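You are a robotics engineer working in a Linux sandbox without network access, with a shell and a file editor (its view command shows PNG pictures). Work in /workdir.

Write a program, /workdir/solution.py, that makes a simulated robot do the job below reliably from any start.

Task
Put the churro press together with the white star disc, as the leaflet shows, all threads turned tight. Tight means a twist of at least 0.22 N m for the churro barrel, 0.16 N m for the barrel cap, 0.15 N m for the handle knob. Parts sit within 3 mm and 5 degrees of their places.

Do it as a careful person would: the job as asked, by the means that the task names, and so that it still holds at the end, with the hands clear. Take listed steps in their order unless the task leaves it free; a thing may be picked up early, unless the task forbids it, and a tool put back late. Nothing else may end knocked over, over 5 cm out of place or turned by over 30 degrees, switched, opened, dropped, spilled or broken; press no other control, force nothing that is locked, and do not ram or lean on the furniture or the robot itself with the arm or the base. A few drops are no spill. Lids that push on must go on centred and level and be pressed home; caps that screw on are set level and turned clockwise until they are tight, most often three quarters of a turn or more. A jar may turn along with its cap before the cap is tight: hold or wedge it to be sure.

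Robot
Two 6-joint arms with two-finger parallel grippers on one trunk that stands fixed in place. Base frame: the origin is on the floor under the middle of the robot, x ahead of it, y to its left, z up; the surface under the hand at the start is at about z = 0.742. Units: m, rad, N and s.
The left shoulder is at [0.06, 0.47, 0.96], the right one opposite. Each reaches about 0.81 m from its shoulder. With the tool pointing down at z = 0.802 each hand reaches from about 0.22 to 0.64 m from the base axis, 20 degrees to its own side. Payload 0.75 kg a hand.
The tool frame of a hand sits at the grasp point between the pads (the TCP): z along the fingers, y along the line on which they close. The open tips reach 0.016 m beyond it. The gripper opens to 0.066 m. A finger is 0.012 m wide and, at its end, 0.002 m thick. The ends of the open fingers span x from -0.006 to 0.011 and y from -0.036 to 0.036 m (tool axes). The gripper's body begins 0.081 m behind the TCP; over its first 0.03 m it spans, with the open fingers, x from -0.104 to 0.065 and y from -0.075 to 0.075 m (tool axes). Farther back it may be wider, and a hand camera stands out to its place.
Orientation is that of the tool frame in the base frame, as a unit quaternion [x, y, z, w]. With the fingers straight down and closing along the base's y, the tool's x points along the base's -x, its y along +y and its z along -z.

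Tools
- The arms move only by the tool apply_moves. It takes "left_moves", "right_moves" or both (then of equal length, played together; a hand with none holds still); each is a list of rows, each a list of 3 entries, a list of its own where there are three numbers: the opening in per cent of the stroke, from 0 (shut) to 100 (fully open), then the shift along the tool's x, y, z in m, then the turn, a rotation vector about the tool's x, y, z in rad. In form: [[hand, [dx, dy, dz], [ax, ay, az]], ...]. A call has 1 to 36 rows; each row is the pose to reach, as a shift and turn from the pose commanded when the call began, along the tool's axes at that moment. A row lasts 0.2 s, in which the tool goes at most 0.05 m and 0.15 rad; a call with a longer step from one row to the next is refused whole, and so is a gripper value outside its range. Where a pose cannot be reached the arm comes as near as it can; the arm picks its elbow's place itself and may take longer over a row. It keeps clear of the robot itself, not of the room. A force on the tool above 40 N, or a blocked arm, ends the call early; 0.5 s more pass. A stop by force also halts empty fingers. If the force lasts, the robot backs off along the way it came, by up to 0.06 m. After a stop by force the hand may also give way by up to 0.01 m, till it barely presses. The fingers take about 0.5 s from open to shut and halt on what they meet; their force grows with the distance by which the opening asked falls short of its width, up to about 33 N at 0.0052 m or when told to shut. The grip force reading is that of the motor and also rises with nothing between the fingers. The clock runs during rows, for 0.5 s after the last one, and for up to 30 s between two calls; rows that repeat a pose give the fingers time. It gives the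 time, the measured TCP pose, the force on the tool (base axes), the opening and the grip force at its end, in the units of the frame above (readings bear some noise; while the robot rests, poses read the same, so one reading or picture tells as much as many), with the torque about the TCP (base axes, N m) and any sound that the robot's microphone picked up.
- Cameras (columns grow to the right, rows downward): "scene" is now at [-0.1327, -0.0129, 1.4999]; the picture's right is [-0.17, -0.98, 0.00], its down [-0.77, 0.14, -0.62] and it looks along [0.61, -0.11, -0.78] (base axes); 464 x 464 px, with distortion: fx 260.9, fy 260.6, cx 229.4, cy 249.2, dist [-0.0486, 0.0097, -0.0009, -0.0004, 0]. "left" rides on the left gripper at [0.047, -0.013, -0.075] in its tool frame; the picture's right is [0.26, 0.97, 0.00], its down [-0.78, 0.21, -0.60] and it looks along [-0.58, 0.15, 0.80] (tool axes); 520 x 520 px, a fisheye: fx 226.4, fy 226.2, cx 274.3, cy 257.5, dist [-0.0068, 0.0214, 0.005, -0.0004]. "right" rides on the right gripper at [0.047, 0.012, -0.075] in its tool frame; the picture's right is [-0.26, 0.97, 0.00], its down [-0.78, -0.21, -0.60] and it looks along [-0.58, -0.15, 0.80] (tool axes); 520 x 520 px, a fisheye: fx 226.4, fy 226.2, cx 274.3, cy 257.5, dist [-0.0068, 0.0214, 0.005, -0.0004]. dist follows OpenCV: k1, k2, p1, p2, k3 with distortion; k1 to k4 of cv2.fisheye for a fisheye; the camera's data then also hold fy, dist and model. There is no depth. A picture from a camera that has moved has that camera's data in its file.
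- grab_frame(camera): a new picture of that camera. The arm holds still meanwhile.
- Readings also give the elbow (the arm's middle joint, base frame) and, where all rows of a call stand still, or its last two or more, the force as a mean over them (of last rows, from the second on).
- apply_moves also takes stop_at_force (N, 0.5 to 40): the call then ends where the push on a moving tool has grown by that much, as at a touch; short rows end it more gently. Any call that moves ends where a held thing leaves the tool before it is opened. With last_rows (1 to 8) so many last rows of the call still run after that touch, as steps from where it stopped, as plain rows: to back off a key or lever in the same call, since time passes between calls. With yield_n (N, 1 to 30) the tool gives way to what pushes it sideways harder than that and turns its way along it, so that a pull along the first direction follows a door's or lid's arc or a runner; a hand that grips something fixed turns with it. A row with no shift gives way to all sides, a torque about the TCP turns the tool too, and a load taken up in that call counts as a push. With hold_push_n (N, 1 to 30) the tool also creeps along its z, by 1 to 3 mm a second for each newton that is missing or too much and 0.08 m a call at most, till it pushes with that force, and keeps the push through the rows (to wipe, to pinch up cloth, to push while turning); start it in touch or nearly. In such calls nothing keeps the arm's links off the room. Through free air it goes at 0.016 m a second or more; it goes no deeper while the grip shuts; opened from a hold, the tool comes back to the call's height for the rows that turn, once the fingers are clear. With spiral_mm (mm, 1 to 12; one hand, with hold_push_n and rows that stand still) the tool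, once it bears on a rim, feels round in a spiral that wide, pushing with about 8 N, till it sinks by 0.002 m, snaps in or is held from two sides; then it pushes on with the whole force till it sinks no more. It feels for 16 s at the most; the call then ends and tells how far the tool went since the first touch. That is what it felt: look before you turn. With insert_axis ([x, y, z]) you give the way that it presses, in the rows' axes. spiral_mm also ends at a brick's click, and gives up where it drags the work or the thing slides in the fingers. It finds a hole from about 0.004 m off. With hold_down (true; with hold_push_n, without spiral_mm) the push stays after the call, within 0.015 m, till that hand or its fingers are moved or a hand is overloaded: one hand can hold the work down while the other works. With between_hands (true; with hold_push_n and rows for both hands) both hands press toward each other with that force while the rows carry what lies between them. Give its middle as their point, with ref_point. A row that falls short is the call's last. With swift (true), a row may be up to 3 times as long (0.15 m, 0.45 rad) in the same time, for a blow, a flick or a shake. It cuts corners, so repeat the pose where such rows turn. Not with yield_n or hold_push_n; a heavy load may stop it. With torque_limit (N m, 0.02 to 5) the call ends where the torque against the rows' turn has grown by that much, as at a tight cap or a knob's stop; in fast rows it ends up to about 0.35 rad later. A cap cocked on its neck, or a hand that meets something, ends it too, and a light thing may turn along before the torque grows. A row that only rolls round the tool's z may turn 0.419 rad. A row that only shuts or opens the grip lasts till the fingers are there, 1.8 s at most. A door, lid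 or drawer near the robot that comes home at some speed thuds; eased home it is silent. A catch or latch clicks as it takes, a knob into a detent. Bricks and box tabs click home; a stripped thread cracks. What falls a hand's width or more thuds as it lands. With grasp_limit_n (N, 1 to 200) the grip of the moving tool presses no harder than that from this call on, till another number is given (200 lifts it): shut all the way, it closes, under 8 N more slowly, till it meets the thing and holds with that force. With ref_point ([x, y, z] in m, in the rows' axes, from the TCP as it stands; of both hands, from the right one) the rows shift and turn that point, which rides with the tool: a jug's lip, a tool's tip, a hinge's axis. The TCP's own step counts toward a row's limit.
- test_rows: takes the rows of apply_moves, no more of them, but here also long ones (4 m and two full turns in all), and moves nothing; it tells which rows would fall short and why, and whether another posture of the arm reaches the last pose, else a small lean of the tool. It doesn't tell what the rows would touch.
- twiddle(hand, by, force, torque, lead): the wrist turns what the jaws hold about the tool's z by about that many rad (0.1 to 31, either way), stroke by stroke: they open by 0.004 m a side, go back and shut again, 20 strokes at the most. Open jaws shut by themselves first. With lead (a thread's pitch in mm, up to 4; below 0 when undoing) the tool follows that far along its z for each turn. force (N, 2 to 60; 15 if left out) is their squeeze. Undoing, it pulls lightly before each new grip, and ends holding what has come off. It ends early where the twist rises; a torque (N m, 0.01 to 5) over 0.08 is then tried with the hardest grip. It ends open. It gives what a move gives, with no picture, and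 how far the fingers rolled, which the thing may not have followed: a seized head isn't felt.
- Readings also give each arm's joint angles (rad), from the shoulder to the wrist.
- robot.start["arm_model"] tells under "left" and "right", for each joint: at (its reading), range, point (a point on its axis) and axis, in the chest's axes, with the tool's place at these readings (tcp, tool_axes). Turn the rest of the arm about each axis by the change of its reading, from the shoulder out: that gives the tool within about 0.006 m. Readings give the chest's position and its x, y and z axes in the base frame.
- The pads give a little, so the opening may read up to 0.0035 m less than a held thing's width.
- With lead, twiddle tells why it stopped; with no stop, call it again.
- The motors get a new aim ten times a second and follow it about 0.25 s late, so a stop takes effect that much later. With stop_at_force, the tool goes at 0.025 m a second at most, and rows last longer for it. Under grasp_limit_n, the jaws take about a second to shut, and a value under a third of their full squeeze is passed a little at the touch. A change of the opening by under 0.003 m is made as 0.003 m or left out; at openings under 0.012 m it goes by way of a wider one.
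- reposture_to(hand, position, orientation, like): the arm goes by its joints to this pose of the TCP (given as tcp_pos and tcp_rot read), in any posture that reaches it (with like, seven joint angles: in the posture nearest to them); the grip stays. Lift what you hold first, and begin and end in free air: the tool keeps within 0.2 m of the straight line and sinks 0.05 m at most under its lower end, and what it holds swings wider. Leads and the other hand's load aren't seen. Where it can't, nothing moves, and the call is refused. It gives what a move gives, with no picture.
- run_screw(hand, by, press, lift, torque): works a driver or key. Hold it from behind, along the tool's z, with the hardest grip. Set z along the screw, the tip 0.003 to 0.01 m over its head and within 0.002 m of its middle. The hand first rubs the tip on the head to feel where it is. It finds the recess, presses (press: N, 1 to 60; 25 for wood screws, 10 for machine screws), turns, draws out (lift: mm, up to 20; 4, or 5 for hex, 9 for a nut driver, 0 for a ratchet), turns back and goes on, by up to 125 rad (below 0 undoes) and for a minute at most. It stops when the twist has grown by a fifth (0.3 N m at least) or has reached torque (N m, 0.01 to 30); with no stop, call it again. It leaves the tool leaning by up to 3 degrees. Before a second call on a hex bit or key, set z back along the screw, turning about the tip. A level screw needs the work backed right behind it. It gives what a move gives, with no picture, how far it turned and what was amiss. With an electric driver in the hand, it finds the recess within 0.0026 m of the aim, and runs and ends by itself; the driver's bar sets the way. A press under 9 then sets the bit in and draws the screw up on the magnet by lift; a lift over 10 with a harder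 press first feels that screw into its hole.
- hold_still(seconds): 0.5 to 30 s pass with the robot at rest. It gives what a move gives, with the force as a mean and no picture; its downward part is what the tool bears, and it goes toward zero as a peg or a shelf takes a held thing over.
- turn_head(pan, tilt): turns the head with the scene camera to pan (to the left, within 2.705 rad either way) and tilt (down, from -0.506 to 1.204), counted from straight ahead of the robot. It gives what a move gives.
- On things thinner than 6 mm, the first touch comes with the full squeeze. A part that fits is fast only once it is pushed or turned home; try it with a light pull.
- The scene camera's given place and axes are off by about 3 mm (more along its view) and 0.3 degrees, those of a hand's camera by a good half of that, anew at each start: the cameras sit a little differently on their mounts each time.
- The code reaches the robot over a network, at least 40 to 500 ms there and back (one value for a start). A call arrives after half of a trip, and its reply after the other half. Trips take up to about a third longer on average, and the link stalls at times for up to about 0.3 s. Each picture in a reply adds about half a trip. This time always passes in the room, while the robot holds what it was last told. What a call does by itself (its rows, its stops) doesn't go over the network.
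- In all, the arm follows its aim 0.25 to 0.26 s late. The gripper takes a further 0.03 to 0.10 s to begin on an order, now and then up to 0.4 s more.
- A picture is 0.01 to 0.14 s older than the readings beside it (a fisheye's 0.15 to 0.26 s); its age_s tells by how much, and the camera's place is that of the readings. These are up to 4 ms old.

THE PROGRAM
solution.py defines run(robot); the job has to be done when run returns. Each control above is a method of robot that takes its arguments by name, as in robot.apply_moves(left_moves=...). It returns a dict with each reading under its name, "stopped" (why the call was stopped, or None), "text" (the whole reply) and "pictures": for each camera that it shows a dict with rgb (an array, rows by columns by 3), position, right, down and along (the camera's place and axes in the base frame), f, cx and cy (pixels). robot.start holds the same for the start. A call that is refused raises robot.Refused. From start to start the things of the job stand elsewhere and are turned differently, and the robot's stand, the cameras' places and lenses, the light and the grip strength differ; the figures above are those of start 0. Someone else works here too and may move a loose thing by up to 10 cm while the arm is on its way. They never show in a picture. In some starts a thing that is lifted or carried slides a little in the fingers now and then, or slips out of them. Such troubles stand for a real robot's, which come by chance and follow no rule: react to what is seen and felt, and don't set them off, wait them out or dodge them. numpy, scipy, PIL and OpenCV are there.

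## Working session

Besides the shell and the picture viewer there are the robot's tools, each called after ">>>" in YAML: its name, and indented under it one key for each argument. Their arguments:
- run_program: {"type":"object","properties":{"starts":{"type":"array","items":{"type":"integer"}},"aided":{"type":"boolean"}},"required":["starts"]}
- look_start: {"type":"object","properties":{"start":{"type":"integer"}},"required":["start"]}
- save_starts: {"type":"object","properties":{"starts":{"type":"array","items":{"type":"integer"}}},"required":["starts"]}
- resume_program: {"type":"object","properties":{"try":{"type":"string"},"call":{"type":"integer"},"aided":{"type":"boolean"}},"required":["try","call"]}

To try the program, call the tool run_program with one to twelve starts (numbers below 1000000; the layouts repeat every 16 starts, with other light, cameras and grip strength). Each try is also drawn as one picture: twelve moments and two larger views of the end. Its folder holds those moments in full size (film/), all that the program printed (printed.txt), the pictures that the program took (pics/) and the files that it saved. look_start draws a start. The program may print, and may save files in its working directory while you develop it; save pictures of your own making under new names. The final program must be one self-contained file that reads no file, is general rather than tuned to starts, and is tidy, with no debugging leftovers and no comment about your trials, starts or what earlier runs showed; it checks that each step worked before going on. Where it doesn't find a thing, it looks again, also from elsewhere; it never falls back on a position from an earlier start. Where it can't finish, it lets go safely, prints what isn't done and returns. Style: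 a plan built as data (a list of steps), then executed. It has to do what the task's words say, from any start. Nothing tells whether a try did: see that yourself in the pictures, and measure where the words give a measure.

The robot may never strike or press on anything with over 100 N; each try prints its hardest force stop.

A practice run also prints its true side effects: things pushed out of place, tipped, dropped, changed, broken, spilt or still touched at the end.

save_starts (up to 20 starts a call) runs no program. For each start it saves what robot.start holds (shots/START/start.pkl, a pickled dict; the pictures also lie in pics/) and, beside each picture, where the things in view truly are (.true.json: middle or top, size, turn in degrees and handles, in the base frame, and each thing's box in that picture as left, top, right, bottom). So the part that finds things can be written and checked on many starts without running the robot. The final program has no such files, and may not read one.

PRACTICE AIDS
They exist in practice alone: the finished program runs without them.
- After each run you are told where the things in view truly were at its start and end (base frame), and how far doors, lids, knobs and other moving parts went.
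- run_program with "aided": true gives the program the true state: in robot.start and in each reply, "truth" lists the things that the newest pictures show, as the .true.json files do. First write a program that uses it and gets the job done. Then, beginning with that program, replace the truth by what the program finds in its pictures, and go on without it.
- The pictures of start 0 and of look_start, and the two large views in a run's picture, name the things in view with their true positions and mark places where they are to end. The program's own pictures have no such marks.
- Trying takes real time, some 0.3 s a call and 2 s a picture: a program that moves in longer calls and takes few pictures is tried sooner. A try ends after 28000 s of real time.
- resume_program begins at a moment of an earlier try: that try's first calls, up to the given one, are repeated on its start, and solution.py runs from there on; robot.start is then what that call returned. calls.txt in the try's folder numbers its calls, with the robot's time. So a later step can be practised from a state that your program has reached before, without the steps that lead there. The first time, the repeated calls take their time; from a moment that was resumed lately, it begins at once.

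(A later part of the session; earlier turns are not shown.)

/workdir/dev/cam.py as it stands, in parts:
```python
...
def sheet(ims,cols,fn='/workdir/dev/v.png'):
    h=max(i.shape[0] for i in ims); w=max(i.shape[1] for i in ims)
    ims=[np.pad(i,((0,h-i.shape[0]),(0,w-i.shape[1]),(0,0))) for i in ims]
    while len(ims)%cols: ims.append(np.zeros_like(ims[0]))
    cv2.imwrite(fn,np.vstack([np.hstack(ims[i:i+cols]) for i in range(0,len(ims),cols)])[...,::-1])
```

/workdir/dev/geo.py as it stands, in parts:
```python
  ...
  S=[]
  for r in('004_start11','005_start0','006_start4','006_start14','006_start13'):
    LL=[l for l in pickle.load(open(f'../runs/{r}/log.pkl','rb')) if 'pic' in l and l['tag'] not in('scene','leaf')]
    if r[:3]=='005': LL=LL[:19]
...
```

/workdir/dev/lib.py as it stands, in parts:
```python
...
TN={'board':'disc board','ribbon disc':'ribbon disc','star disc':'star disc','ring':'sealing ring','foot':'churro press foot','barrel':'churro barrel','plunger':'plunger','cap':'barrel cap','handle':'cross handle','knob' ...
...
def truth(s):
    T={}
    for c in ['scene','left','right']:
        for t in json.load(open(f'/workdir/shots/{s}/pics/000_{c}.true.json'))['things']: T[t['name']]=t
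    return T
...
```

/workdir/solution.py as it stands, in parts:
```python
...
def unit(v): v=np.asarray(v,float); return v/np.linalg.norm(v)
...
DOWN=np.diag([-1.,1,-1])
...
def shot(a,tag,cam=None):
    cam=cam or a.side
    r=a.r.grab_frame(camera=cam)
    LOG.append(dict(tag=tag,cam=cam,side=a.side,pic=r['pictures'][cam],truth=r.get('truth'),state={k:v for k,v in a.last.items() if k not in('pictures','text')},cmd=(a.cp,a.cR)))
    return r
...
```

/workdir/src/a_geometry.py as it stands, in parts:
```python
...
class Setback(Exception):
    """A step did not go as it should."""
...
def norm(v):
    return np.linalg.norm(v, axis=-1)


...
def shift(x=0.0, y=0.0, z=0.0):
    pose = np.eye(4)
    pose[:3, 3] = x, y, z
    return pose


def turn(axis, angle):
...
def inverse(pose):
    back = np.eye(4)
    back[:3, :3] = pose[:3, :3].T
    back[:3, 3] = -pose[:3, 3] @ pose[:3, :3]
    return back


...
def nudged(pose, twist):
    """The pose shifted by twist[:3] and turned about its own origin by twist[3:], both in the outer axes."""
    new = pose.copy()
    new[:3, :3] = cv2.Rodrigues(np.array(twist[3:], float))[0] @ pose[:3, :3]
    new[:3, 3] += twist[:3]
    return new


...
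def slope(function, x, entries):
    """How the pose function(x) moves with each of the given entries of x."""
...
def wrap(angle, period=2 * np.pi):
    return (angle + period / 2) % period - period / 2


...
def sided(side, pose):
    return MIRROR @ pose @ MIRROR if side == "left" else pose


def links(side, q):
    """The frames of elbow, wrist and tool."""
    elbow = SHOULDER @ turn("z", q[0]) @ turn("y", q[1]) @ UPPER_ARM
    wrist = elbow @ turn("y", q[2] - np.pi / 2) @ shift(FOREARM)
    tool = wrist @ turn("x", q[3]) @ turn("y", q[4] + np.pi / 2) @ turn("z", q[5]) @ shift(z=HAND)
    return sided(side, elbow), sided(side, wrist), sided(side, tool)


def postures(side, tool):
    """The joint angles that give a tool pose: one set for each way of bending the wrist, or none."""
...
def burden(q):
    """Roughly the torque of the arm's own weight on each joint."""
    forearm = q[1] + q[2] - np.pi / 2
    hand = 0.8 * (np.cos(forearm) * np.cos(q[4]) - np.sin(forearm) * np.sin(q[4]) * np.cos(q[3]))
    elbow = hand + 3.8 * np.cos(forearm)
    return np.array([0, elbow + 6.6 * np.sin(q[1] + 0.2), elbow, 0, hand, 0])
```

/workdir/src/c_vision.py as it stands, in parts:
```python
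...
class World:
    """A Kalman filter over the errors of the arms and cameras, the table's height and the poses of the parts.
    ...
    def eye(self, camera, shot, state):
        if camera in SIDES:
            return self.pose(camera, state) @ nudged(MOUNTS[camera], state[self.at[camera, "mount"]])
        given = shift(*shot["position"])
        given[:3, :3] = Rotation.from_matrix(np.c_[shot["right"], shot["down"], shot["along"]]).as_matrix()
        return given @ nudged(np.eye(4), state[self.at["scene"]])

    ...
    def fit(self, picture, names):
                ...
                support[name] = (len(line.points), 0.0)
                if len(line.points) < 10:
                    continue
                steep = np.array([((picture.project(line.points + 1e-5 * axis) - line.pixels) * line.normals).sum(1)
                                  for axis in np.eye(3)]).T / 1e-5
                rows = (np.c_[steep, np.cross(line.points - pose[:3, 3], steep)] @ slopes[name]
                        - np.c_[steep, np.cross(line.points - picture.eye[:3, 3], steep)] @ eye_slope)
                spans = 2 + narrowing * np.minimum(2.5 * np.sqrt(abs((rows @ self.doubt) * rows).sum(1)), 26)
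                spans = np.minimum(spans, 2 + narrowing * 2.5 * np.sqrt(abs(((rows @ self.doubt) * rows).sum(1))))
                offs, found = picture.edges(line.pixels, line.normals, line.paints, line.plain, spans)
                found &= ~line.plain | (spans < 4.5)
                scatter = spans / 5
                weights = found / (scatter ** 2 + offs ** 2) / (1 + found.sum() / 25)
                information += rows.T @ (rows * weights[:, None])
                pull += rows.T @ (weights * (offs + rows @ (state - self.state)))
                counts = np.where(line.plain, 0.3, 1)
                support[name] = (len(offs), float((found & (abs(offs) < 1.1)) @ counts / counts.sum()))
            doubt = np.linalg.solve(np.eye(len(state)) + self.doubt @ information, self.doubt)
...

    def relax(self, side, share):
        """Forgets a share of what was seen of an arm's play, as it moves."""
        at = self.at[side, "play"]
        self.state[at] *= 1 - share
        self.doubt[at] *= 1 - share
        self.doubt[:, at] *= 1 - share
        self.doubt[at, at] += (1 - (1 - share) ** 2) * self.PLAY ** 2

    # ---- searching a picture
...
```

```bash
cd /workdir/dev; cat > l2.py <<'E'
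from lib import *
for s in range(16):
    T=truth(s)
    print(s,' '.join(f"{n[:4]}({T[TN[n]]['centre'][0]:.2f},{T[TN[n]]['centre'][1]:.2f}{','+str(int(T[TN[n]]['yaw'])) if n in('barrel','handle') else ''})" for n in ['foot','star disc','ring','barrel','plunger','cap','handle','knob'] if TN[n] in T))
E
python l2.py; cat ../runs/006_start4/printed.txt | tail -30; sed -n 1,12p ../runs/006_start4/calls.txt | cut -c1-200; python - <<'E'
import pickle
L=pickle.load(open('/workdir/runs/006_start4/log.pkl','rb'))
print([l for l in L if l['tag']=='move'][3]['state'])
print([(l['tag'],l['side'][0]) for l in L if l['tag']!='move'])
E
```

```text
0 foot(0.58,-0.17) star(0.41,0.17) ring(0.33,0.17) barr(0.71,-0.29,114) plun(0.40,-0.03) cap(0.40,-0.18) hand(0.48,0.04,152) knob(0.48,-0.17)
1 foot(0.59,-0.04) star(0.41,0.28) ring(0.33,0.30) barr(0.55,0.06,-178) plun(0.47,-0.04) cap(0.40,0.13) hand(0.37,-0.05,-50) knob(0.53,0.15)
2 foot(0.46,0.13) star(0.39,0.28) ring(0.31,0.27) barr(0.34,-0.10,70) plun(0.36,0.10) cap(0.60,0.12) hand(0.56,-0.04,-176) knob(0.45,0.39)
3 foot(0.57,-0.17) star(0.51,0.16) ring(0.42,0.17) barr(0.37,-0.17,170) plun(0.50,-0.26) cap(0.39,-0.01) hand(0.59,0.04,61) knob(0.45,-0.09)
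4 foot(0.35,-0.04) star(0.34,0.13) ring(0.26,0.13) barr(0.35,-0.20,-159) plun(0.56,-0.22) cap(0.53,-0.03) hand(0.32,-0.32,31) knob(0.51,0.06)
5 foot(0.58,-0.24) star(0.67,0.15) ring(0.60,0.20) barr(0.55,0.06,-86) plun(0.65,-0.14) cap(0.36,-0.05) hand(0.45,-0.10,111) knob(0.43,0.02)
6 foot(0.58,0.18) star(0.51,0.34) ring(0.42,0.33) barr(0.43,0.05,18) plun(0.31,0.03) cap(0.49,-0.07) hand(0.46,-0.17,143) knob(0.60,-0.02)
7 foot(0.55,0.12) star(0.45,0.27) ring(0.37,0.25) barr(0.51,-0.10,36) plun(0.39,-0.16) cap(0.44,0.06) hand(0.36,-0.04,148) knob(0.57,0.00)
8 foot(0.35,-0.15) star(0.41,0.21) ring(0.33,0.20) barr(0.50,0.07,-19) plun(0.41,0.09) cap(0.30,0.08) hand(0.52,-0.09,161) knob(0.24,-0.15)
9 foot(0.51,-0.17) star(0.51,0.16) ring(0.43,0.17) barr(0.61,0.03,8) plun(0.63,-0.06) cap(0.64,-0.15) hand(0.38,-0.02,-93) knob(0.42,0.07)
10 foot(0.56,-0.15) star(0.43,0.24) ring(0.35,0.22) barr(0.72,-0.14,104) plun(0.46,-0.04) cap(0.32,-0.17) hand(0.55,0.09,174) knob(0.44,-0.16)
11 foot(0.44,-0.01) star(0.46,0.12) ring(0.38,0.12) barr(0.53,-0.23,-37) plun(0.29,-0.17) cap(0.40,-0.30) hand(0.41,-0.12,-162) knob(0.56,-0.01)
12 foot(0.56,-0.09) star(0.45,0.12) ring(0.37,0.12) barr(0.59,-0.21,88) plun(0.48,-0.32) cap(0.43,-0.13) hand(0.30,-0.15,112) knob(0.40,-0.06)
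13 foot(0.47,-0.00) star(0.54,0.14) ring(0.46,0.12) barr(0.62,0.01,-21) plun(0.60,-0.18) cap(0.42,-0.15) hand(0.38,-0.01,87) knob(0.40,0.24)
14 foot(0.46,-0.01) star(0.49,0.18) ring(0.41,0.17) barr(0.43,-0.14,-83) plun(0.50,-0.26) cap(0.62,-0.21) hand(0.33,-0.02,7) knob(0.47,0.09)
15 foot(0.52,0.19) star(0.48,0.31) ring(0.41,0.28) barr(0.36,0.05,74) plun(0.48,-0.15) cap(0.40,-0.07) hand(0.53,-0.04,-99) knob(0.51,0.09)
unreachable [ 0.315 -0.32   0.776]
1 0.8 s reposture_to
2 1.7 s reposture_to
3 5.7 s apply_moves
4 8.9 s apply_moves
5 10.1 s turn_head
6 10.3 s grab_frame
7 11.7 s turn_head
8 11.8 s grab_frame
9 13.5 s turn_head
10 13.6 s grab_frame
11 17.7 s apply_moves
12 22.6 s apply_moves
{'stopped': None, 'text': "t: 22.6\nleft_tcp_pos: [0.3423, 0.1312, 0.7939]\nleft_tcp_rot: [0.727, -0.687, -0.004, -0.002]\nleft_wrist_force: [0.7, -0.8, 1.5]\nleft_torque: [0.03, 0.1, 0.02]\nleft_opening: 0.066\nleft_grip_force: 0.0\nleft_joint angles: [0.876, 0.559, 0.0, 1.693, -0.002, 0.899, 2.505]\nleft_elbow: [0.194, 0.3089, 1.1829]\nright_tcp_pos: [0.2513, -0.5512, 1.0772]\nright_tcp_rot: [-0.001, 1.0, -0.001, -0.005]\nright_wrist_force: [3.7, -0.5, 1.7]\nright_torque: [-0.11, -0.1, 0.0]\nright_opening: 0.066\nright_grip_force: 0.0\nright_joint angles: [-0.394, -0.492, 0.0, 1.983, -0.005, 1.662, -0.398]\nright_elbow: [-0.0231, -0.436, 1.2521]\nleft joints allow a turn about the tool's z of: [5.411, -0.524]\nchest position: [-0.0001, 0.0001, 0.96]\nchest axes: [[1.0, 0.0, 0.0], [0.0, 1.0, 0.0], [0.0, 0.0, 1.0]]\nhead pan, tilt: [-0.349, 0.998]", 't': 22.6, 'left_tcp_pos': [0.3423, 0.1312, 0.7939], 'left_tcp_rot': [0.727, -0.687, -0.004, -0.002], 'left_wrist_force': [0.7, -0.8, 1.5], 'left_torque': [0.03, 0.1, 0.02], 'left_opening': 0.066, 'left_grip_force': 0.0, 'left_joint angles':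 [0.876, 0.559, 0.0, 1.693, -0.002, 0.899, 2.505], 'left_elbow': [0.194, 0.3089, 1.1829], 'right_tcp_pos': [0.2513, -0.5512, 1.0772], 'right_tcp_rot': [-0.001, 1.0, -0.001, -0.005], 'right_wrist_force': [3.7, -0.5, 1.7], 'right_torque': [-0.11, -0.1, 0.0], 'right_opening': 0.066, 'right_grip_force': 0.0, 'right_joint angles': [-0.394, -0.492, 0.0, 1.983, -0.005, 1.662, -0.398], 'right_elbow': [-0.0231, -0.436, 1.2521], "left joints allow a turn about the tool's z of": [5.411, -0.524], 'chest position': [-0.0001, 0.0001, 0.96], 'chest axes': [[1.0, 0.0, 0.0], [0.0, 1.0, 0.0], [0.0, 0.0, 1.0]], 'head pan, tilt': [-0.349, 0.998], 'truth': [{'name': 'churro press foot', 'centre': [0.352, -0.039, 0.75], 'size': [0.071, 0.071, 0.036], 'yaw': 9.0, 'tilt': 0, 'foot_top_z': [0.732, 0.768]}, {'name': 'star disc', 'centre': [0.344, 0.13, 0.753], 'size': [0.05, 0.05, 0.006], 'yaw': 90.0, 'tilt': 0, 'foot_top_z': [0.75, 0.756]}, {'name': 'sealing ring', 'centre': [0.259, 0.129, 0.752], 'size': [0.05, 0.05, 0.004], 'yaw': 90.0, 'tilt': 0, 'foot_top_z': [0.75, 0.754]}, {'name': 'plunger', 'centre': [0.555, -0.222, 0.818], 'size': [0.043, 0.043, 0.173], 'yaw': -59.0, 'tilt': 0, 'foot_top_z': [0.732, 0.904]}, {'name': 'cross handle', 'centre': [0.315, -0.32, 0.739], 'size': [0.1, 0.022, 0.014], 'yaw': 31.0, 'tilt': 0, 'foot_top_z': [0.732, 0.746]}, {'name': 'churro barrel', 'centre': [0.35, -0.198, 0.759], 'size': [0.056, 0.056, 0.12], 'yaw': -159.0, 'tilt': 92, 'foot_top_z': [0.729, 0.788]}, {'name': 'barrel cap', 'centre': [0.525, -0.026, 0.742], 'size': [0.058, 0.058, 0.02], 'yaw': 178.0, 'tilt': 0, 'foot_top_z': [0.732, 0.752]}, {'name': 'handle knob', 'centre': [0.505, 0.059, 0.741], 'size': [0.028, 0.028, 0.019], 'yaw': -11.0, 'tilt': 0, 'foot_top_z': [0.732, 0.751]}, {'name': 'disc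 board', 'centre': [0.344, 0.13, 0.741], 'size': [0.08, 0.25, 0.018], 'yaw': -90.0, 'tilt': 0, 'foot_top_z': [0.732, 0.75]}, {'name': 'ribbon disc', 'centre': [0.429, 0.13, 0.753], 'size': [0.05, 0.05, 0.006], 'yaw': 90.0, 'tilt': 0, 'foot_top_z': [0.75, 0.756]}, {'name': 'clamp bar', 'centre': [0.438, 0.277, 0.739], 'size': [0.026, 0.112, 0.014], 'yaw': -86.0, 'tilt': 0, 'foot_top_z': [0.732, 0.746]}, {'name': 'hoof yoke', 'centre': [0.443, 0.352, 0.768], 'size': [0.032, 0.112, 0.072], 'yaw': -86.0, 'tilt': 0, 'foot_top_z': [0.732, 0.804]}, {'name': 'wooden post', 'centre': [0.271, 0.448, 0.746], 'size': [0.028, 0.05, 0.174], 'yaw': -86.0, 'tilt': 90, 'foot_top_z': [0.732, 0.76]}, {'name': 'leaflet', 'centre': [0.724, 0.048, 0.865], 'size': [0.42, 0.193, 0.265], 'yaw': -81.0, 'tilt': 0, 'foot_top_z': [0.732, 0.997]}, {'name': 'brown pizza box right front ear', 'centre': [0.458, -0.72, 0.733], 'handles': [[0.46, -0.697, 0.733]], 'moves': 'turns', 'axis': [1.0, 0.07, 0.0], 'pivot': [0.459, -0.749, 0.733], 'now': -0.0, 'shut_open': [90.0, 0.0]}]}
[('scene', 'l'), ('scene', 'l'), ('scene', 'l'), ('roll star disc', 'l'), ('roll star disc', 'l'), ('roll star disc', 'l'), ('roll star disc', 'l'), ('roll star disc', 'l'), ('star disc', 'l'), ('open', 'l'), ('open', 'l'), ('open', 'l'), ('open', 'l'), ('open', 'l'), ('roll churro press foot', 'r'), ('roll churro press foot', 'r'), ('roll churro press foot', 'r'), ('roll churro press foot', 'r'), ('roll churro press foot', 'r'), ('churro press foot', 'r'), ('roll cross handle', 'r'), ('roll cross handle', 'r'), ('roll cross handle', 'r'), ('roll cross handle', 'r'), ('roll cross handle', 'r'), ('open', 'r'), ('open', 'r'), ('open', 'r'), ('open', 'r'), ('open', 'r')]
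```

```bash
cd /workdir/dev; python - <<'E'
import pickle,cv2
from cam import *
L=pickle.load(open('/workdir/runs/006_start4/log.pkl','rb'))
P=[l for l in L if 'pic' in l and l['cam']!='scene']
sheet([l['pic']['rgb'] for l in P[::2]][:12],4)
E
```

```text
(no output)
```

View /workdir/dev/v.png

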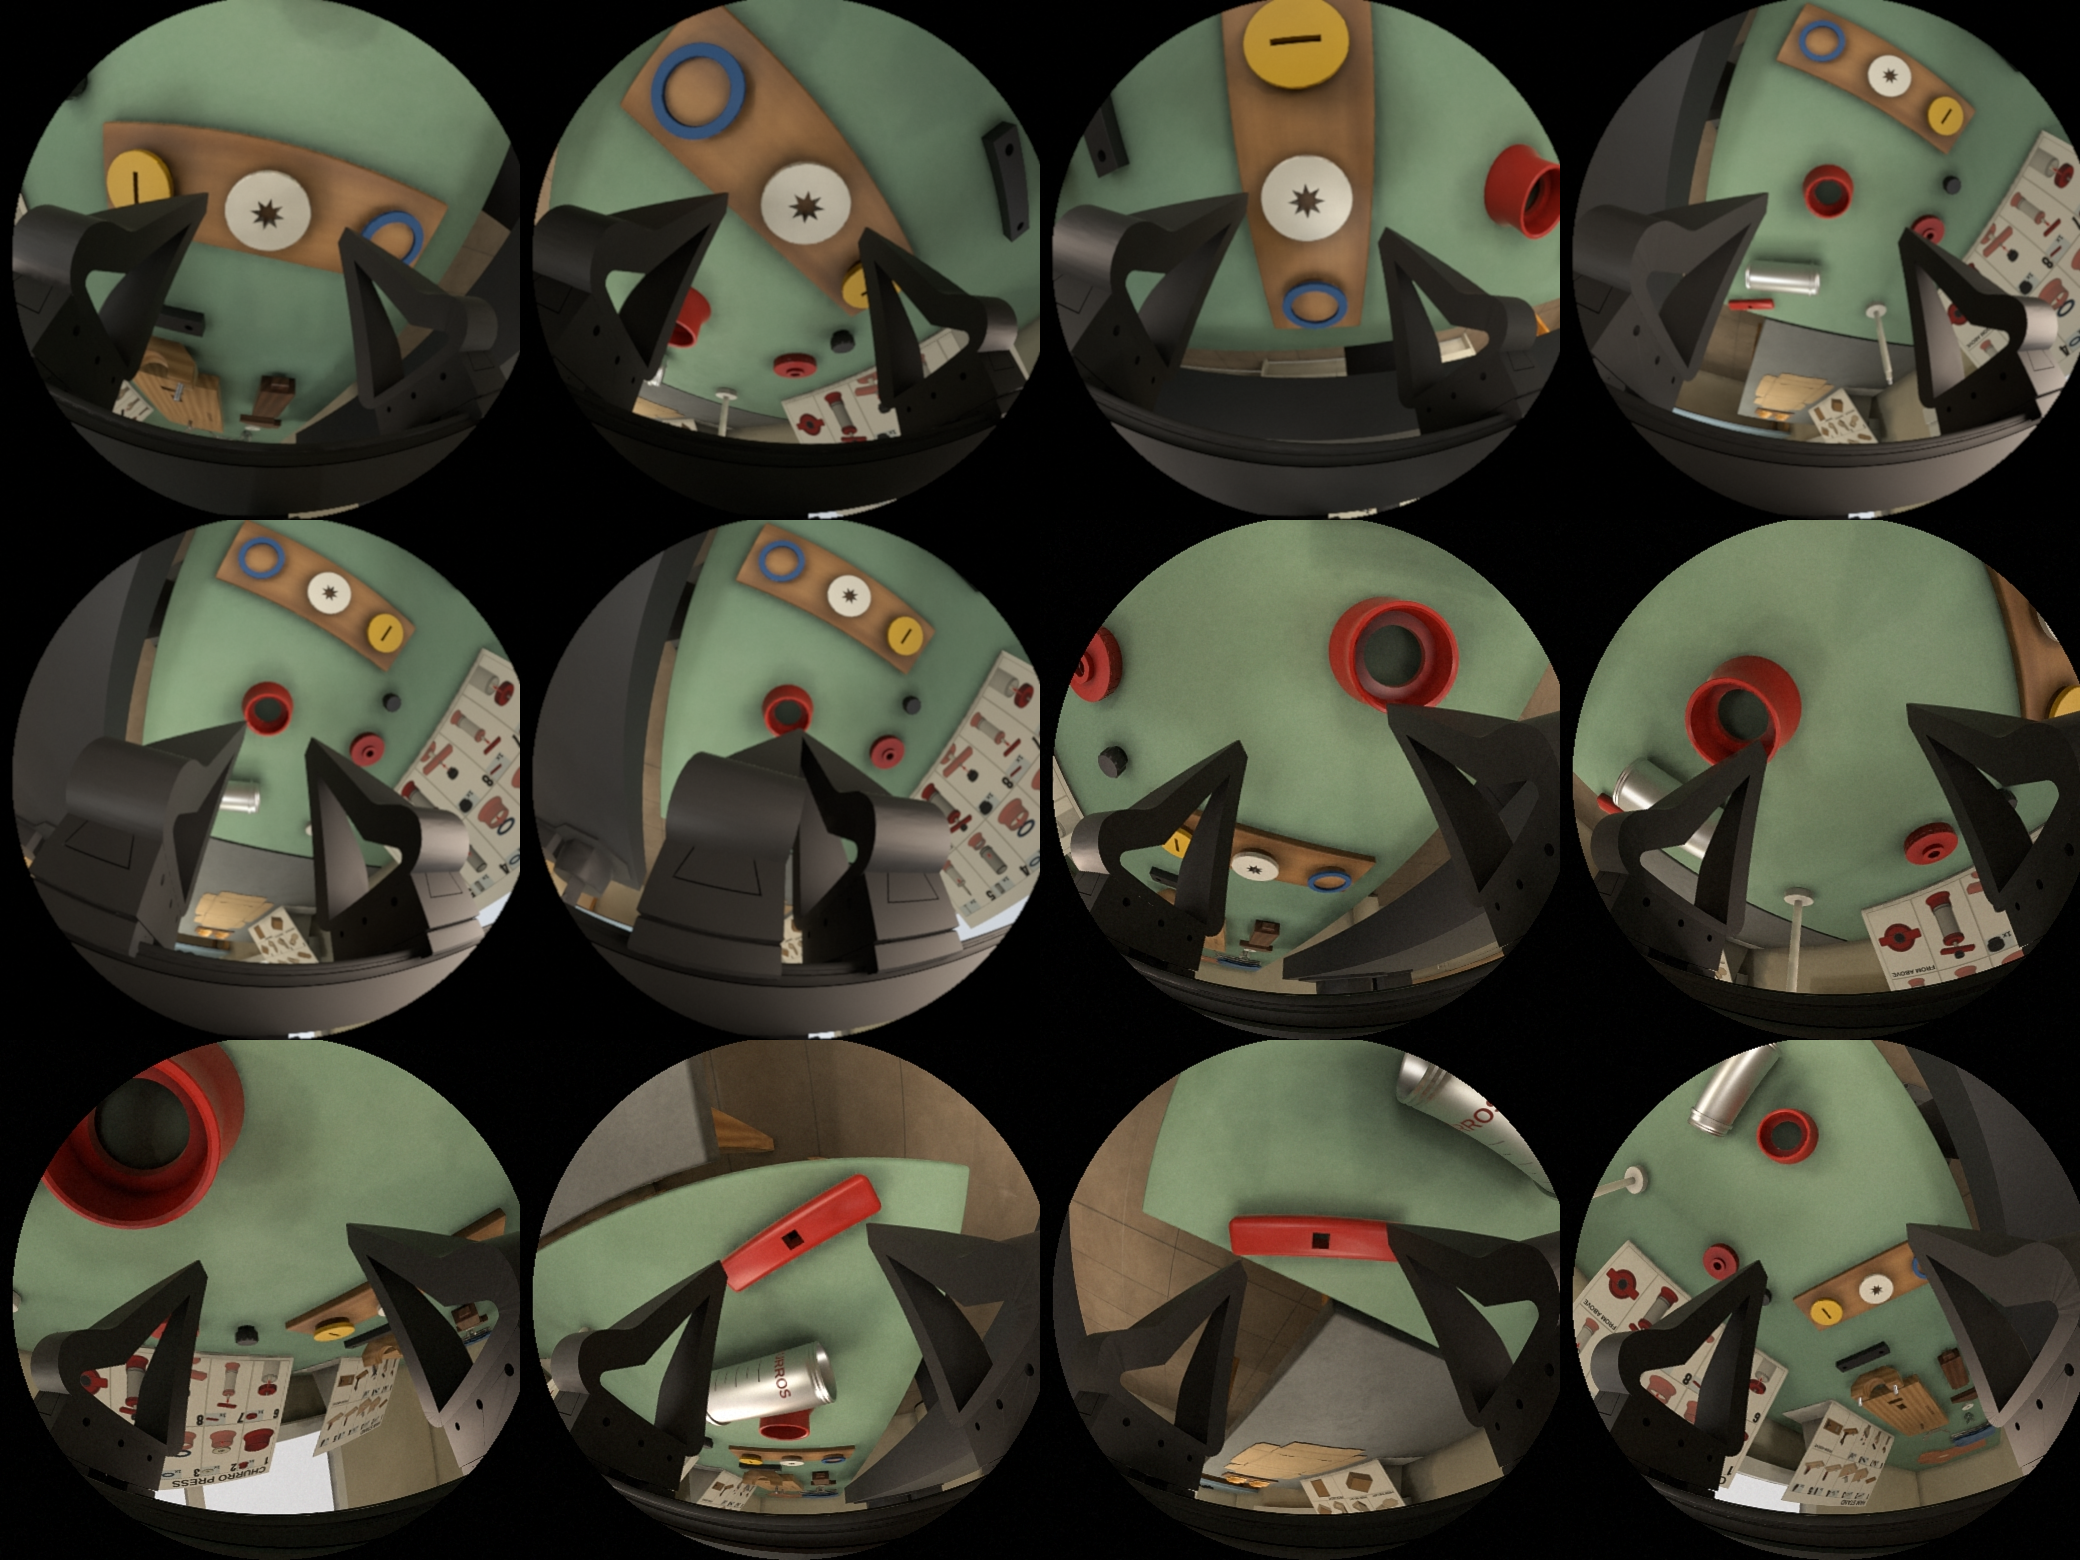

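```bash
cd /workdir/dev; cat > fr.py <<'E'
from lib import *
import matplotlib; matplotlib.use('Agg'); import matplotlib.pyplot as plt
fig,ax=plt.subplots(2,3,figsize=(15,8))
for r,mk in zip(['004_start11','005_start0','006_start4','006_start13','006_start14','007_start14'],'osv^xx'):
    L=pickle.load(open(f'../runs/{r}/log.pkl','rb')); prev={}
    for l in L:
        side=l['side']
        if side+'_joint angles' not in l['state']: continue
        q=np.delete(l['state'][side+'_joint angles'],2)
        P=np.eye(4); P[:3,3],P[:3,:3]=l['cmd']
        c=postures(side,P)
        if not c: continue
        c=min(c,key=lambda c:abs(c-q).max())
        if side in prev:
            d=q-prev[side]
            for j in range(6):
                if abs(d[j])>.01 and abs(q-c).max()<.1: ax.flat[j].plot(burden(q)[j] if j in(1,2,4) else abs(d[j]),(q-c)[j]*1e3,mk,color=('r' if side=='left' else 'm') if d[j]>0 else ('b' if side=='left' else 'c'))
        prev[side]=q
plt.tight_layout(); plt.savefig('v.png',dpi=80)
E
python fr.py
```

```text
Traceback (most recent call last):
  File "/workdir/dev/fr.py", line 2, in <module>
    import matplotlib; matplotlib.use('Agg'); import matplotlib.pyplot as plt
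    ^^^^^^^^^^^^^^^^^
ModuleNotFoundError: No module named 'matplotlib'
```

```bash
cd /workdir/dev; cat > fr.py <<'E'
from lib import *
D={}
for r in ['004_start11','005_start0','006_start4','006_start13','006_start14','007_start14']:
    L=pickle.load(open(f'../runs/{r}/log.pkl','rb')); prev={}
    for l in L:
        side=l['side']
        if side+'_joint angles' not in l['state'] or 'cmd' not in l: continue
        q=np.delete(l['state'][side+'_joint angles'],2)
        P=np.eye(4); P[:3,3],P[:3,:3]=l['cmd']
        c=postures(side,P)
        if not c: continue
        c=min(c,key=lambda c:abs(c-q).max())
        if side in prev:
            d=q-prev[side]
            for j in range(6):
                if abs(d[j])>.01 and abs(q-c).max()<.1: D.setdefault((j,int(np.sign(d[j]))),{}).setdefault((r[4:],side),[]).append((burden(q)[j],(q-c)[j]*1e3))
        prev[side]=q
for k in sorted(D):
    A=np.vstack(list(D[k].values()))
    print(k,len(A),'fit',np.polyfit(A[:,0],A[:,1],1).round(1) if k[0] in(1,2,4) else '', 'burden',A[:,0].min().round(1),A[:,0].max().round(1),' '.join(f"{np.mean(v,0)[1]:.0f}±{np.std(v,0)[1]:.0f}" for v in D[k].values()))
    if k[0] in (1,2): print('     ',[(np.polyfit(*np.array(v).T,1).round(1).tolist(),round(float(np.std(np.array(v)[:,1]-np.polyval(np.polyfit(*np.array(v).T,1),np.array(v)[:,0]))),1)) for v in D[k].values() if len(v)>4])
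E
python fr.py
```

```text
(0, -1) 26 fit  burden 0.0 0.0 -2±4 2±2 5±0 4±4 13±0 6±0 6±4 -2±0
(0, 1) 34 fit  burden 0.0 0.0 3±1 -1±0 1±2 -2±2 2±0 1±1 0±2 5±0 4±3
(1, -1) 60 fit [1.2 6.2] burden 1.8 9.9 -2±11 20±1 9±24 19±11 25±9 31±19 25±11 25±6 30±15
      [([4.9, -37.7], 2.5), ([-4.5, 43.8], 23.5), ([3.7, 6.3], 0.8)]
(1, 1) 69 fit [-0.7 -3.4] burden 5.0 10.7 -28±5 -4±3 -16±25 3±1 6±2 7±7 9±7 8±3 10±7
      [([-1.0, -19.0], 4.7), ([-0.3, -13.4], 24.6), ([8.9, -64.7], 4.3)]
(2, -1) 54 fit [  7.2 -11.4] burden 3.1 4.3 25±16 7±0 15±7 14±3 12±7 23±7 29±4 15±5 1±8
      [([4.8, -2.2], 6.9), ([89.1, -321.0], 4.9), ([112.9, -423.0], 7.0)]
(2, 1) 74 fit [  3.1 -11.1] burden 2.1 4.2 4±5 -9±4 -2±6 5±2 -1±3 -2±11 5±6 -3±2 3±7
      [([4.2, -11.0], 5.3), ([3.6, -14.5], 5.4), ([2.1, -7.2], 2.7), ([-10.3, 35.5], 11.3)]
(3, -1) 30 fit  burden 0.0 0.0 -24±27 11±0 -10±3 0±0 -10±0 0±0 -2±0 -17±0 -2±0
(3, 1) 27 fit  burden 0.0 0.0 -15±13 26±36 -8±13 35±0 9±0 -2±0
(4, -1) 83 fit [1.3 4.2] burden -0.0 0.7 2±6 8±6 5±3 5±5 3±3 7±6 3±1 3±4 3±6
(4, 1) 64 fit [ 6.9 -2.6] burden -0.0 0.5 -1±3 -2±5 -1±2 0±4 -4±2 -10±6 -2±5 4±6
(5, -1) 68 fit  burden 0.0 0.0 10±20 1±1 7±5 5±3 2±3 4±4 3±0 2±3 0±4
(5, 1) 62 fit  burden 0.0 0.0 9±21 -37±32 0±8 -11±16 -5±3 -3±8 -6±4 -0±8 -6±2
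```

```bash
cd /workdir; cat > src/d_motion.py <<'E'
# ---------------------------------------------------------------- moving

class Arm:
    """Moves one arm along joint paths, aiming beyond them by as much as its soft joints will lag."""

    def __init__(self, robot, world, side):
        self.robot, self.world, self.side = robot, world, side
        self.lags = MM * np.array([[3, 3.5, 3.6, 4, 4.5, 4], [-2, 0.8, 0, -4, -2, -4]])  # joints falling, rising
        self.gape = STROKE
        self.reply = robot.start
        self.aim_at(self.q)

    @property
    def q(self):
        return self.world.joints[self.side]

    @property
    def tool(self):
        return self.world.pose(self.side)

    @property
    def opening(self):
        return self.world.opening[self.side]

    def call(self, control, **arguments):
        self.reply = getattr(self.robot, control)(**arguments)
        self.world.read(self.reply)
        return self.reply["stopped"]

    @staticmethod
    def load(q):
        return 1 + abs(burden(q)) * (0, 1, 1, 0, 0, 0)

    def lag(self, q, rising):
        return np.where(rising, self.lags[1], self.lags[0]) * self.load(q)

    def aim_at(self, aim):
        """Sets the commanded posture outright."""
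        pose = links(self.side, aim)[2]
        self.aim = aim.copy()
        self.call("reposture_to", hand=self.side, position=pose[:3, 3].tolist(), like=np.insert(aim, 2, 0).tolist(),
                  orientation=Rotation.from_matrix(pose[:3, :3]).as_quat().tolist())

    def ease(self):
        """Commands the posture that the arm is in, so that it presses on nothing."""
        self.aim_at(self.q - (self.lag(self.q, True) + self.lag(self.q, False)) / 2)

    def rows(self, aims):
        back = inverse(links(self.side, self.aim)[2])
        steps = [gap(np.eye(4), back @ links(self.side, aim)[2]) for aim in aims]
        return [[100 * self.gape / STROKE, step[:3].tolist(), step[3:].tolist()] for step in steps]

    def between(self, start, end, stride, swing):
        """Postures from one to another, so close that the tool goes and turns no more than that in each."""
        for count in itertools.count(1):
            path = np.linspace(start, end, count + 1)
            poses = [links(self.side, q)[2] for q in path]
            steps = map(gap, poses, poses[1:])
            if all(norm(step[:3]) < stride and norm(step[3:]) < swing for step in steps):
                return list(path[1:])

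    def play(self, aims, **options):
        """Commands these postures in turn."""
        aims = [np.clip(aim, JOINT_LOW + 0.01, JOINT_HIGH - 0.01) for aim in aims]
        aims = [q for start, end in zip([self.aim] + aims, aims) for q in self.between(start, end, 48 * MM, 0.145)]
        for first in range(0, len(aims), 36):
            batch = aims[first:first + 36]
            stopped = self.call("apply_moves", **{self.side + "_moves": self.rows(batch)}, **options)
            self.aim = batch[-1]
            if stopped:
                self.ease()
                raise Setback(f"the {self.side} arm was stopped: {stopped}")

    def follow(self, path, free=True):
        """Moves through these joint readings. In free air, it learns from how far it falls short."""
        aims, last, lag, run = [], self.q, self.q - self.aim, np.zeros(6)
        for q in path:
            step = q - last
            run = np.where(step * run < 0, step, run + step)
            lag = np.where(abs(run) > 1e-3, self.lag(q, run > 0), lag)
            aims.append(q - lag)
            last = q
        before = self.q
        self.play(aims + aims[-1:])
        if free:
            seen = (self.q - self.aim) / self.load(self.q)
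            for j in np.flatnonzero(abs(run) > 1e-3):
                fell_short = (last - self.q)[j] * run[j] > 0
                if fell_short or abs(run[j]) > 0.02 or abs(run[j] - (last - before)[j]) < 1e-9:
                    self.lags[int(run[j] > 0), j] += 0.75 * (seen[j] - self.lags[int(run[j] > 0), j])

    def grip(self, gape, force=200):
        self.gape = float(np.clip(gape, 0, STROKE))
        self.play([self.aim] * 4, grasp_limit_n=force)

    def nearest(self, tool, like):
        """The posture for a tool pose, drawn in towards the shoulder if it is out of reach."""
        for _ in range(150):
            found = self.world.postures(self.side, tool)
            if found and found[0][2] > STRAIGHTEST:
                q = min(found, key=lambda q: norm(wrap(q - like)))
                return np.clip(like + wrap(q - like), JOINT_LOW + 0.03, JOINT_HIGH - 0.03)
            tool = shift(*2 * MM * unit((sided(self.side, SHOULDER) - tool)[:2, 3] + HAND * tool[:2, 2])) @ tool
        return like

    def line(self, q, tool, stride):
        """The postures on the straight way from one posture to a tool pose."""
        start = self.world.tool(self.side, q)
        twist, path = gap(start, tool), [q]
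        count = int(max(norm(twist[:3]), 0.1 * norm(twist[3:])) / stride) + 1
        for k in range(count):
            path.append(self.nearest(nudged(start, twist * (k + 1) / count), path[-1]))
        return path[1:]

    def glide(self, tool, stride=6 * MM, free=True):
        self.follow(self.line(self.q, tool, stride), free)

    def settle(self, tool, point=(0, 0, 0), within=0.5 * MM, height=2 * MM, askew=0.8 * DEG):
        """Brings a point of the tool frame to its place. Joints that stick are moved only if they must."""
        scale = np.array([within, within, height, askew, askew, askew])

        def place(q):
            return self.world.tool(self.side, q) @ shift(*point)

        for _ in range(8):
            error = gap(place(self.q), tool @ shift(*point)) / scale
            if max(norm(error[:2]), abs(error[2]), norm(error[3:])) < 1:
                return True
            effect = slope(place, self.q, range(6)) / scale[:, None]
            choices = []
            for used in itertools.product((0, 1), repeat=6):
                step = np.linalg.lstsq(effect * used, error, rcond=1e-3)[0] * used
                scatter = np.where(abs(step) < LEAST_STEP, 1, 0.35) * LEAST_STEP * used
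                choices.append((norm(effect @ step - error) ** 2 + ((effect * scatter) ** 2).sum() * 0.15, step))
            step = min(choices[1:], key=lambda choice: choice[0])[1]
            self.follow(self.between(self.q, self.q + step, 3 * MM, 0.03))
        return False


STRAIGHTEST = 0.42
LEAST_STEP = MM * np.array([2, 4, 4, 3, 3, 3])
E
python - <<'E'
import re
p='/workdir/src/c_vision.py'; s=open(p).read()
s=s.replace("""                spans = np.minimum(spans, 2 + narrowing * 2.5 * np.sqrt(abs(((rows @ self.doubt) * rows).sum(1))))
""","")
s=s.replace('''    def relax(self, side, share):
        """Forgets a share of what was seen of an arm's play, as it moves."""
        at = self.at[side, "play"]
        self.state[at] *= 1 - share
        self.doubt[at] *= 1 - share
        self.doubt[:, at] *= 1 - share
        self.doubt[at, at] += (1 - (1 - share) ** 2) * self.PLAY ** 2
''','''    def read(self, reply):
        """Takes the readings. The farther an arm has moved, the more of what was seen of its play is forgotten."""
        for side in SIDES:
            q, at = np.delete(reply[side + "_joint angles"], 2), self.at[side, "play"]
            kept = np.exp(-np.sqrt(abs(q - self.joints.get(side, q)).sum()) / 2)
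            self.joints[side], self.opening[side] = q, reply[side + "_opening"]
            self.state[at] *= kept
            self.doubt[at] *= kept
            self.doubt[:, at] *= kept
            self.doubt[at, at] += (1 - kept ** 2) * self.PLAY ** 2
''')
open(p,'w').write(s)
E
cat > build.py <<'E'
"""usage: build.py [experiment file] [run folder, checkpoint]   (no arguments: the final program)"""
import glob,sys,pickle,base64,zlib
s='\n\n'.join(open(f).read() for f in sorted(glob.glob('/workdir/src/*.py')))
if len(sys.argv)>1:
    s+='\n\nSAVED=None\n'
    if len(sys.argv)>2:
        d=glob.glob(f'/workdir/runs/{sys.argv[2]}*')[0]; C=pickle.load(open(d+'/marks.pkl','rb'))
        if len(sys.argv)<4: print([(k,v[0]) for k,v in C.items()]); sys.exit()
        n,b=C[sys.argv[3]]; print('resume',d.split('/')[-1],'call',n); s+=f'SAVED=({n},{base64.b64encode(b)!r})\n'
    s+=open('/workdir/dev/hooks.py').read()+'\n'+open('/workdir/exp/'+sys.argv[1]+'.py').read()
open('/workdir/solution.py','w').write(s); compile(s,'solution.py','exec')
E
mkdir -p exp; cat > dev/hooks.py <<'E'
# ---- dev hooks
import pickle,zlib,base64,traceback,copy,time
np.set_printoptions(suppress=True,linewidth=220,precision=2)
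LOGF=open('log.txt','w'); MARKS={}; SHOTS=[]; CALLS=[]
class Spy:
    n=0
    def __init__(s,r): s.r=r; s.start=r.start; s.Refused=r.Refused; s.truth={}; s.note(r.start)
    def note(s,rep):
        for t in rep.get('truth') or []:
            if 'size' in t: s.truth[t['name']]=t
    def __getattr__(s,k):
        f=getattr(s.r,k)
        def g(**a):
            try: rep=f(**a)
            except s.Refused as e:
                Spy.n+=1; log('REFUSED',k,e); raise
            Spy.n+=1; s.note(rep)
            CALLS.append((Spy.n,k,a,{x:y for x,y in rep.items() if x not in('pictures',)}))
            extra=[l for l in rep.get('text','').split('\n') if not l.startswith(('t:','left_','right_','chest','head','left joints','right joints','truth'))]
            if extra and k!='grab_frame': log('  >',k,' | '.join(extra)[:400])
            return rep
        return g
def log(*a): print(Spy.n,*a,file=LOGF,flush=True)
def dump(w): return {k:copy.deepcopy(v) for k,v in w.__dict__.items() if k not in('robot','world','arms')}
TN={'board':'disc board','ribbon disc':'ribbon disc','star disc':'star disc','ring':'sealing ring','foot':'churro press foot','barrel':'churro barrel','plunger':'plunger','cap':'barrel cap','handle':'cross handle','knob':'handle knob'}
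_pic=World.picture
def _picture(w,camera,shot):
    SHOTS.append(dict(n=Spy.n,camera=camera,shot={k:v for k,v in shot.items() if k!='rgb'},world=zlib.compress(pickle.dumps(dump(w)),1),truth=copy.deepcopy(SPY.truth)))
    return _pic(w,camera,shot)
World.picture=_picture
def mark(name,shop):
    MARKS[name]=(Spy.n,zlib.compress(pickle.dumps((dump(shop),dump(shop.world),{s:dump(a) for s,a in shop.arms.items()})))); log('MARK',name)
def restore(robot,cls):
    a,b,c=pickle.loads(zlib.decompress(base64.b64decode(SAVED[1]))); Spy.n=SAVED[0]
    shop=cls.__new__(cls); shop.__dict__.update(a); shop.robot=robot; shop.world=World(); shop.world.__dict__.update(b); shop.arms={}
    for s in SIDES:
        x=shop.arms[s]=Arm.__new__(Arm); x.__dict__.update(c[s]); x.robot=robot; x.world=shop.world
    log('restored',abs(shop.world.joints['right']-np.delete(robot.start['right_joint angles'],2)).max() if 'right_joint angles' in robot.start else '')
    return shop
_run=globals().get('run')
def run(robot):
    global SPY
    SPY=Spy(robot); t0=time.process_time()
    try: main(SPY)
    except Exception: e=traceback.format_exc(); log(e); print(e[-700:])
    finally:
        log('cpu',time.process_time()-t0)
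        pickle.dump(MARKS,open('marks.pkl','wb')); pickle.dump(SHOTS,open('shots.pkl','wb')); pickle.dump(CALLS,open('calls.pkl','wb'))
E
cat > exp/fine.py <<'E'
def main(robot):
    w=World(); w.read(robot.start); a=Arm(robot,w,'right')
    base=shift(.34,-.15,.98)@turn('z',.8)@DOWN
    a.glide(base,20*MM); rng=np.random.default_rng(0)
    of=Arm.follow
    def f(s,path,free=True):
        q=s.q; of(s,path,free); log('   want',((path[-1]-q)*1e3).round(1),'got',((s.q-q)*1e3).round(),'lag',((s.q-s.aim)*1e3).round(),'err',(gap(goal,s.tool)*([1e3]*3+[57.3]*3)).round(1))
    Arm.follow=f
    for k in range(14):
        goal=shift(*rng.uniform(-1,1,3)*(4*MM))@base
        if k%2==0:
            log('down'); a.glide(shift(z=.03)@goal); a.glide(goal)
        log('settle'); n=Spy.n; r=a.settle(goal,within=.4*MM); log('->',r,Spy.n-n)
        if k%4==3: log('sink'); goal=shift(z=-8*MM)@goal; a.glide(goal,2*MM)
E
python build.py fine
```

```text
(no output)
```

>>> run_program:
  starts: [13]
  aided: true

```text
start 13: the program ran to its end; ended at 110 s after 93 calls; force stops 0; side effects: none; picture: runs/008_start13/film.png
truly, at the start (base frame, m): churro press foot middle [0.467, -0.002, 0.757], turned -7.0 degrees; star disc middle [0.537, 0.139, 0.76], turned 106.0 degrees; sealing ring middle [0.455, 0.115, 0.759], turned 106.0 degrees; plunger middle [0.603, -0.18, 0.826], turned -19.0 degrees; cross handle middle [0.378, -0.005, 0.747], turned 87.0 degrees; churro barrel middle [0.624, 0.007, 0.766], turned -21.0 degrees; barrel cap middle [0.422, -0.149, 0.749], turned -67.0 degrees; handle knob middle [0.403, 0.245, 0.749], turned -29.0 degrees; disc board middle [0.537, 0.139, 0.748], turned -74.0 degrees; ribbon disc middle [0.619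, 0.163, 0.76], turned 106.0 degrees; clamp bar middle [0.536, 0.36, 0.746], turned -85.0 degrees
truly, at the end (base frame, m): churro press foot middle [0.467, -0.002, 0.757], turned -7.0 degrees; star disc middle [0.537, 0.139, 0.76], turned 106.0 degrees; sealing ring middle [0.455, 0.115, 0.759], turned 106.0 degrees; plunger middle [0.603, -0.18, 0.826], turned -19.0 degrees; cross handle middle [0.378, -0.005, 0.747], turned 87.0 degrees; churro barrel middle [0.624, 0.007, 0.766], turned -21.0 degrees; barrel cap middle [0.422, -0.149, 0.749], turned -67.0 degrees; handle knob middle [0.403, 0.245, 0.749], turned -29.0 degrees; disc board middle [0.537, 0.139, 0.748], turned -74.0 degrees; ribbon disc middle [0.619, 0.163, 0.76], turned 106.0 degrees; clamp bar middle [0.536, 0.36, 0.746], turned -85.0 degrees
```

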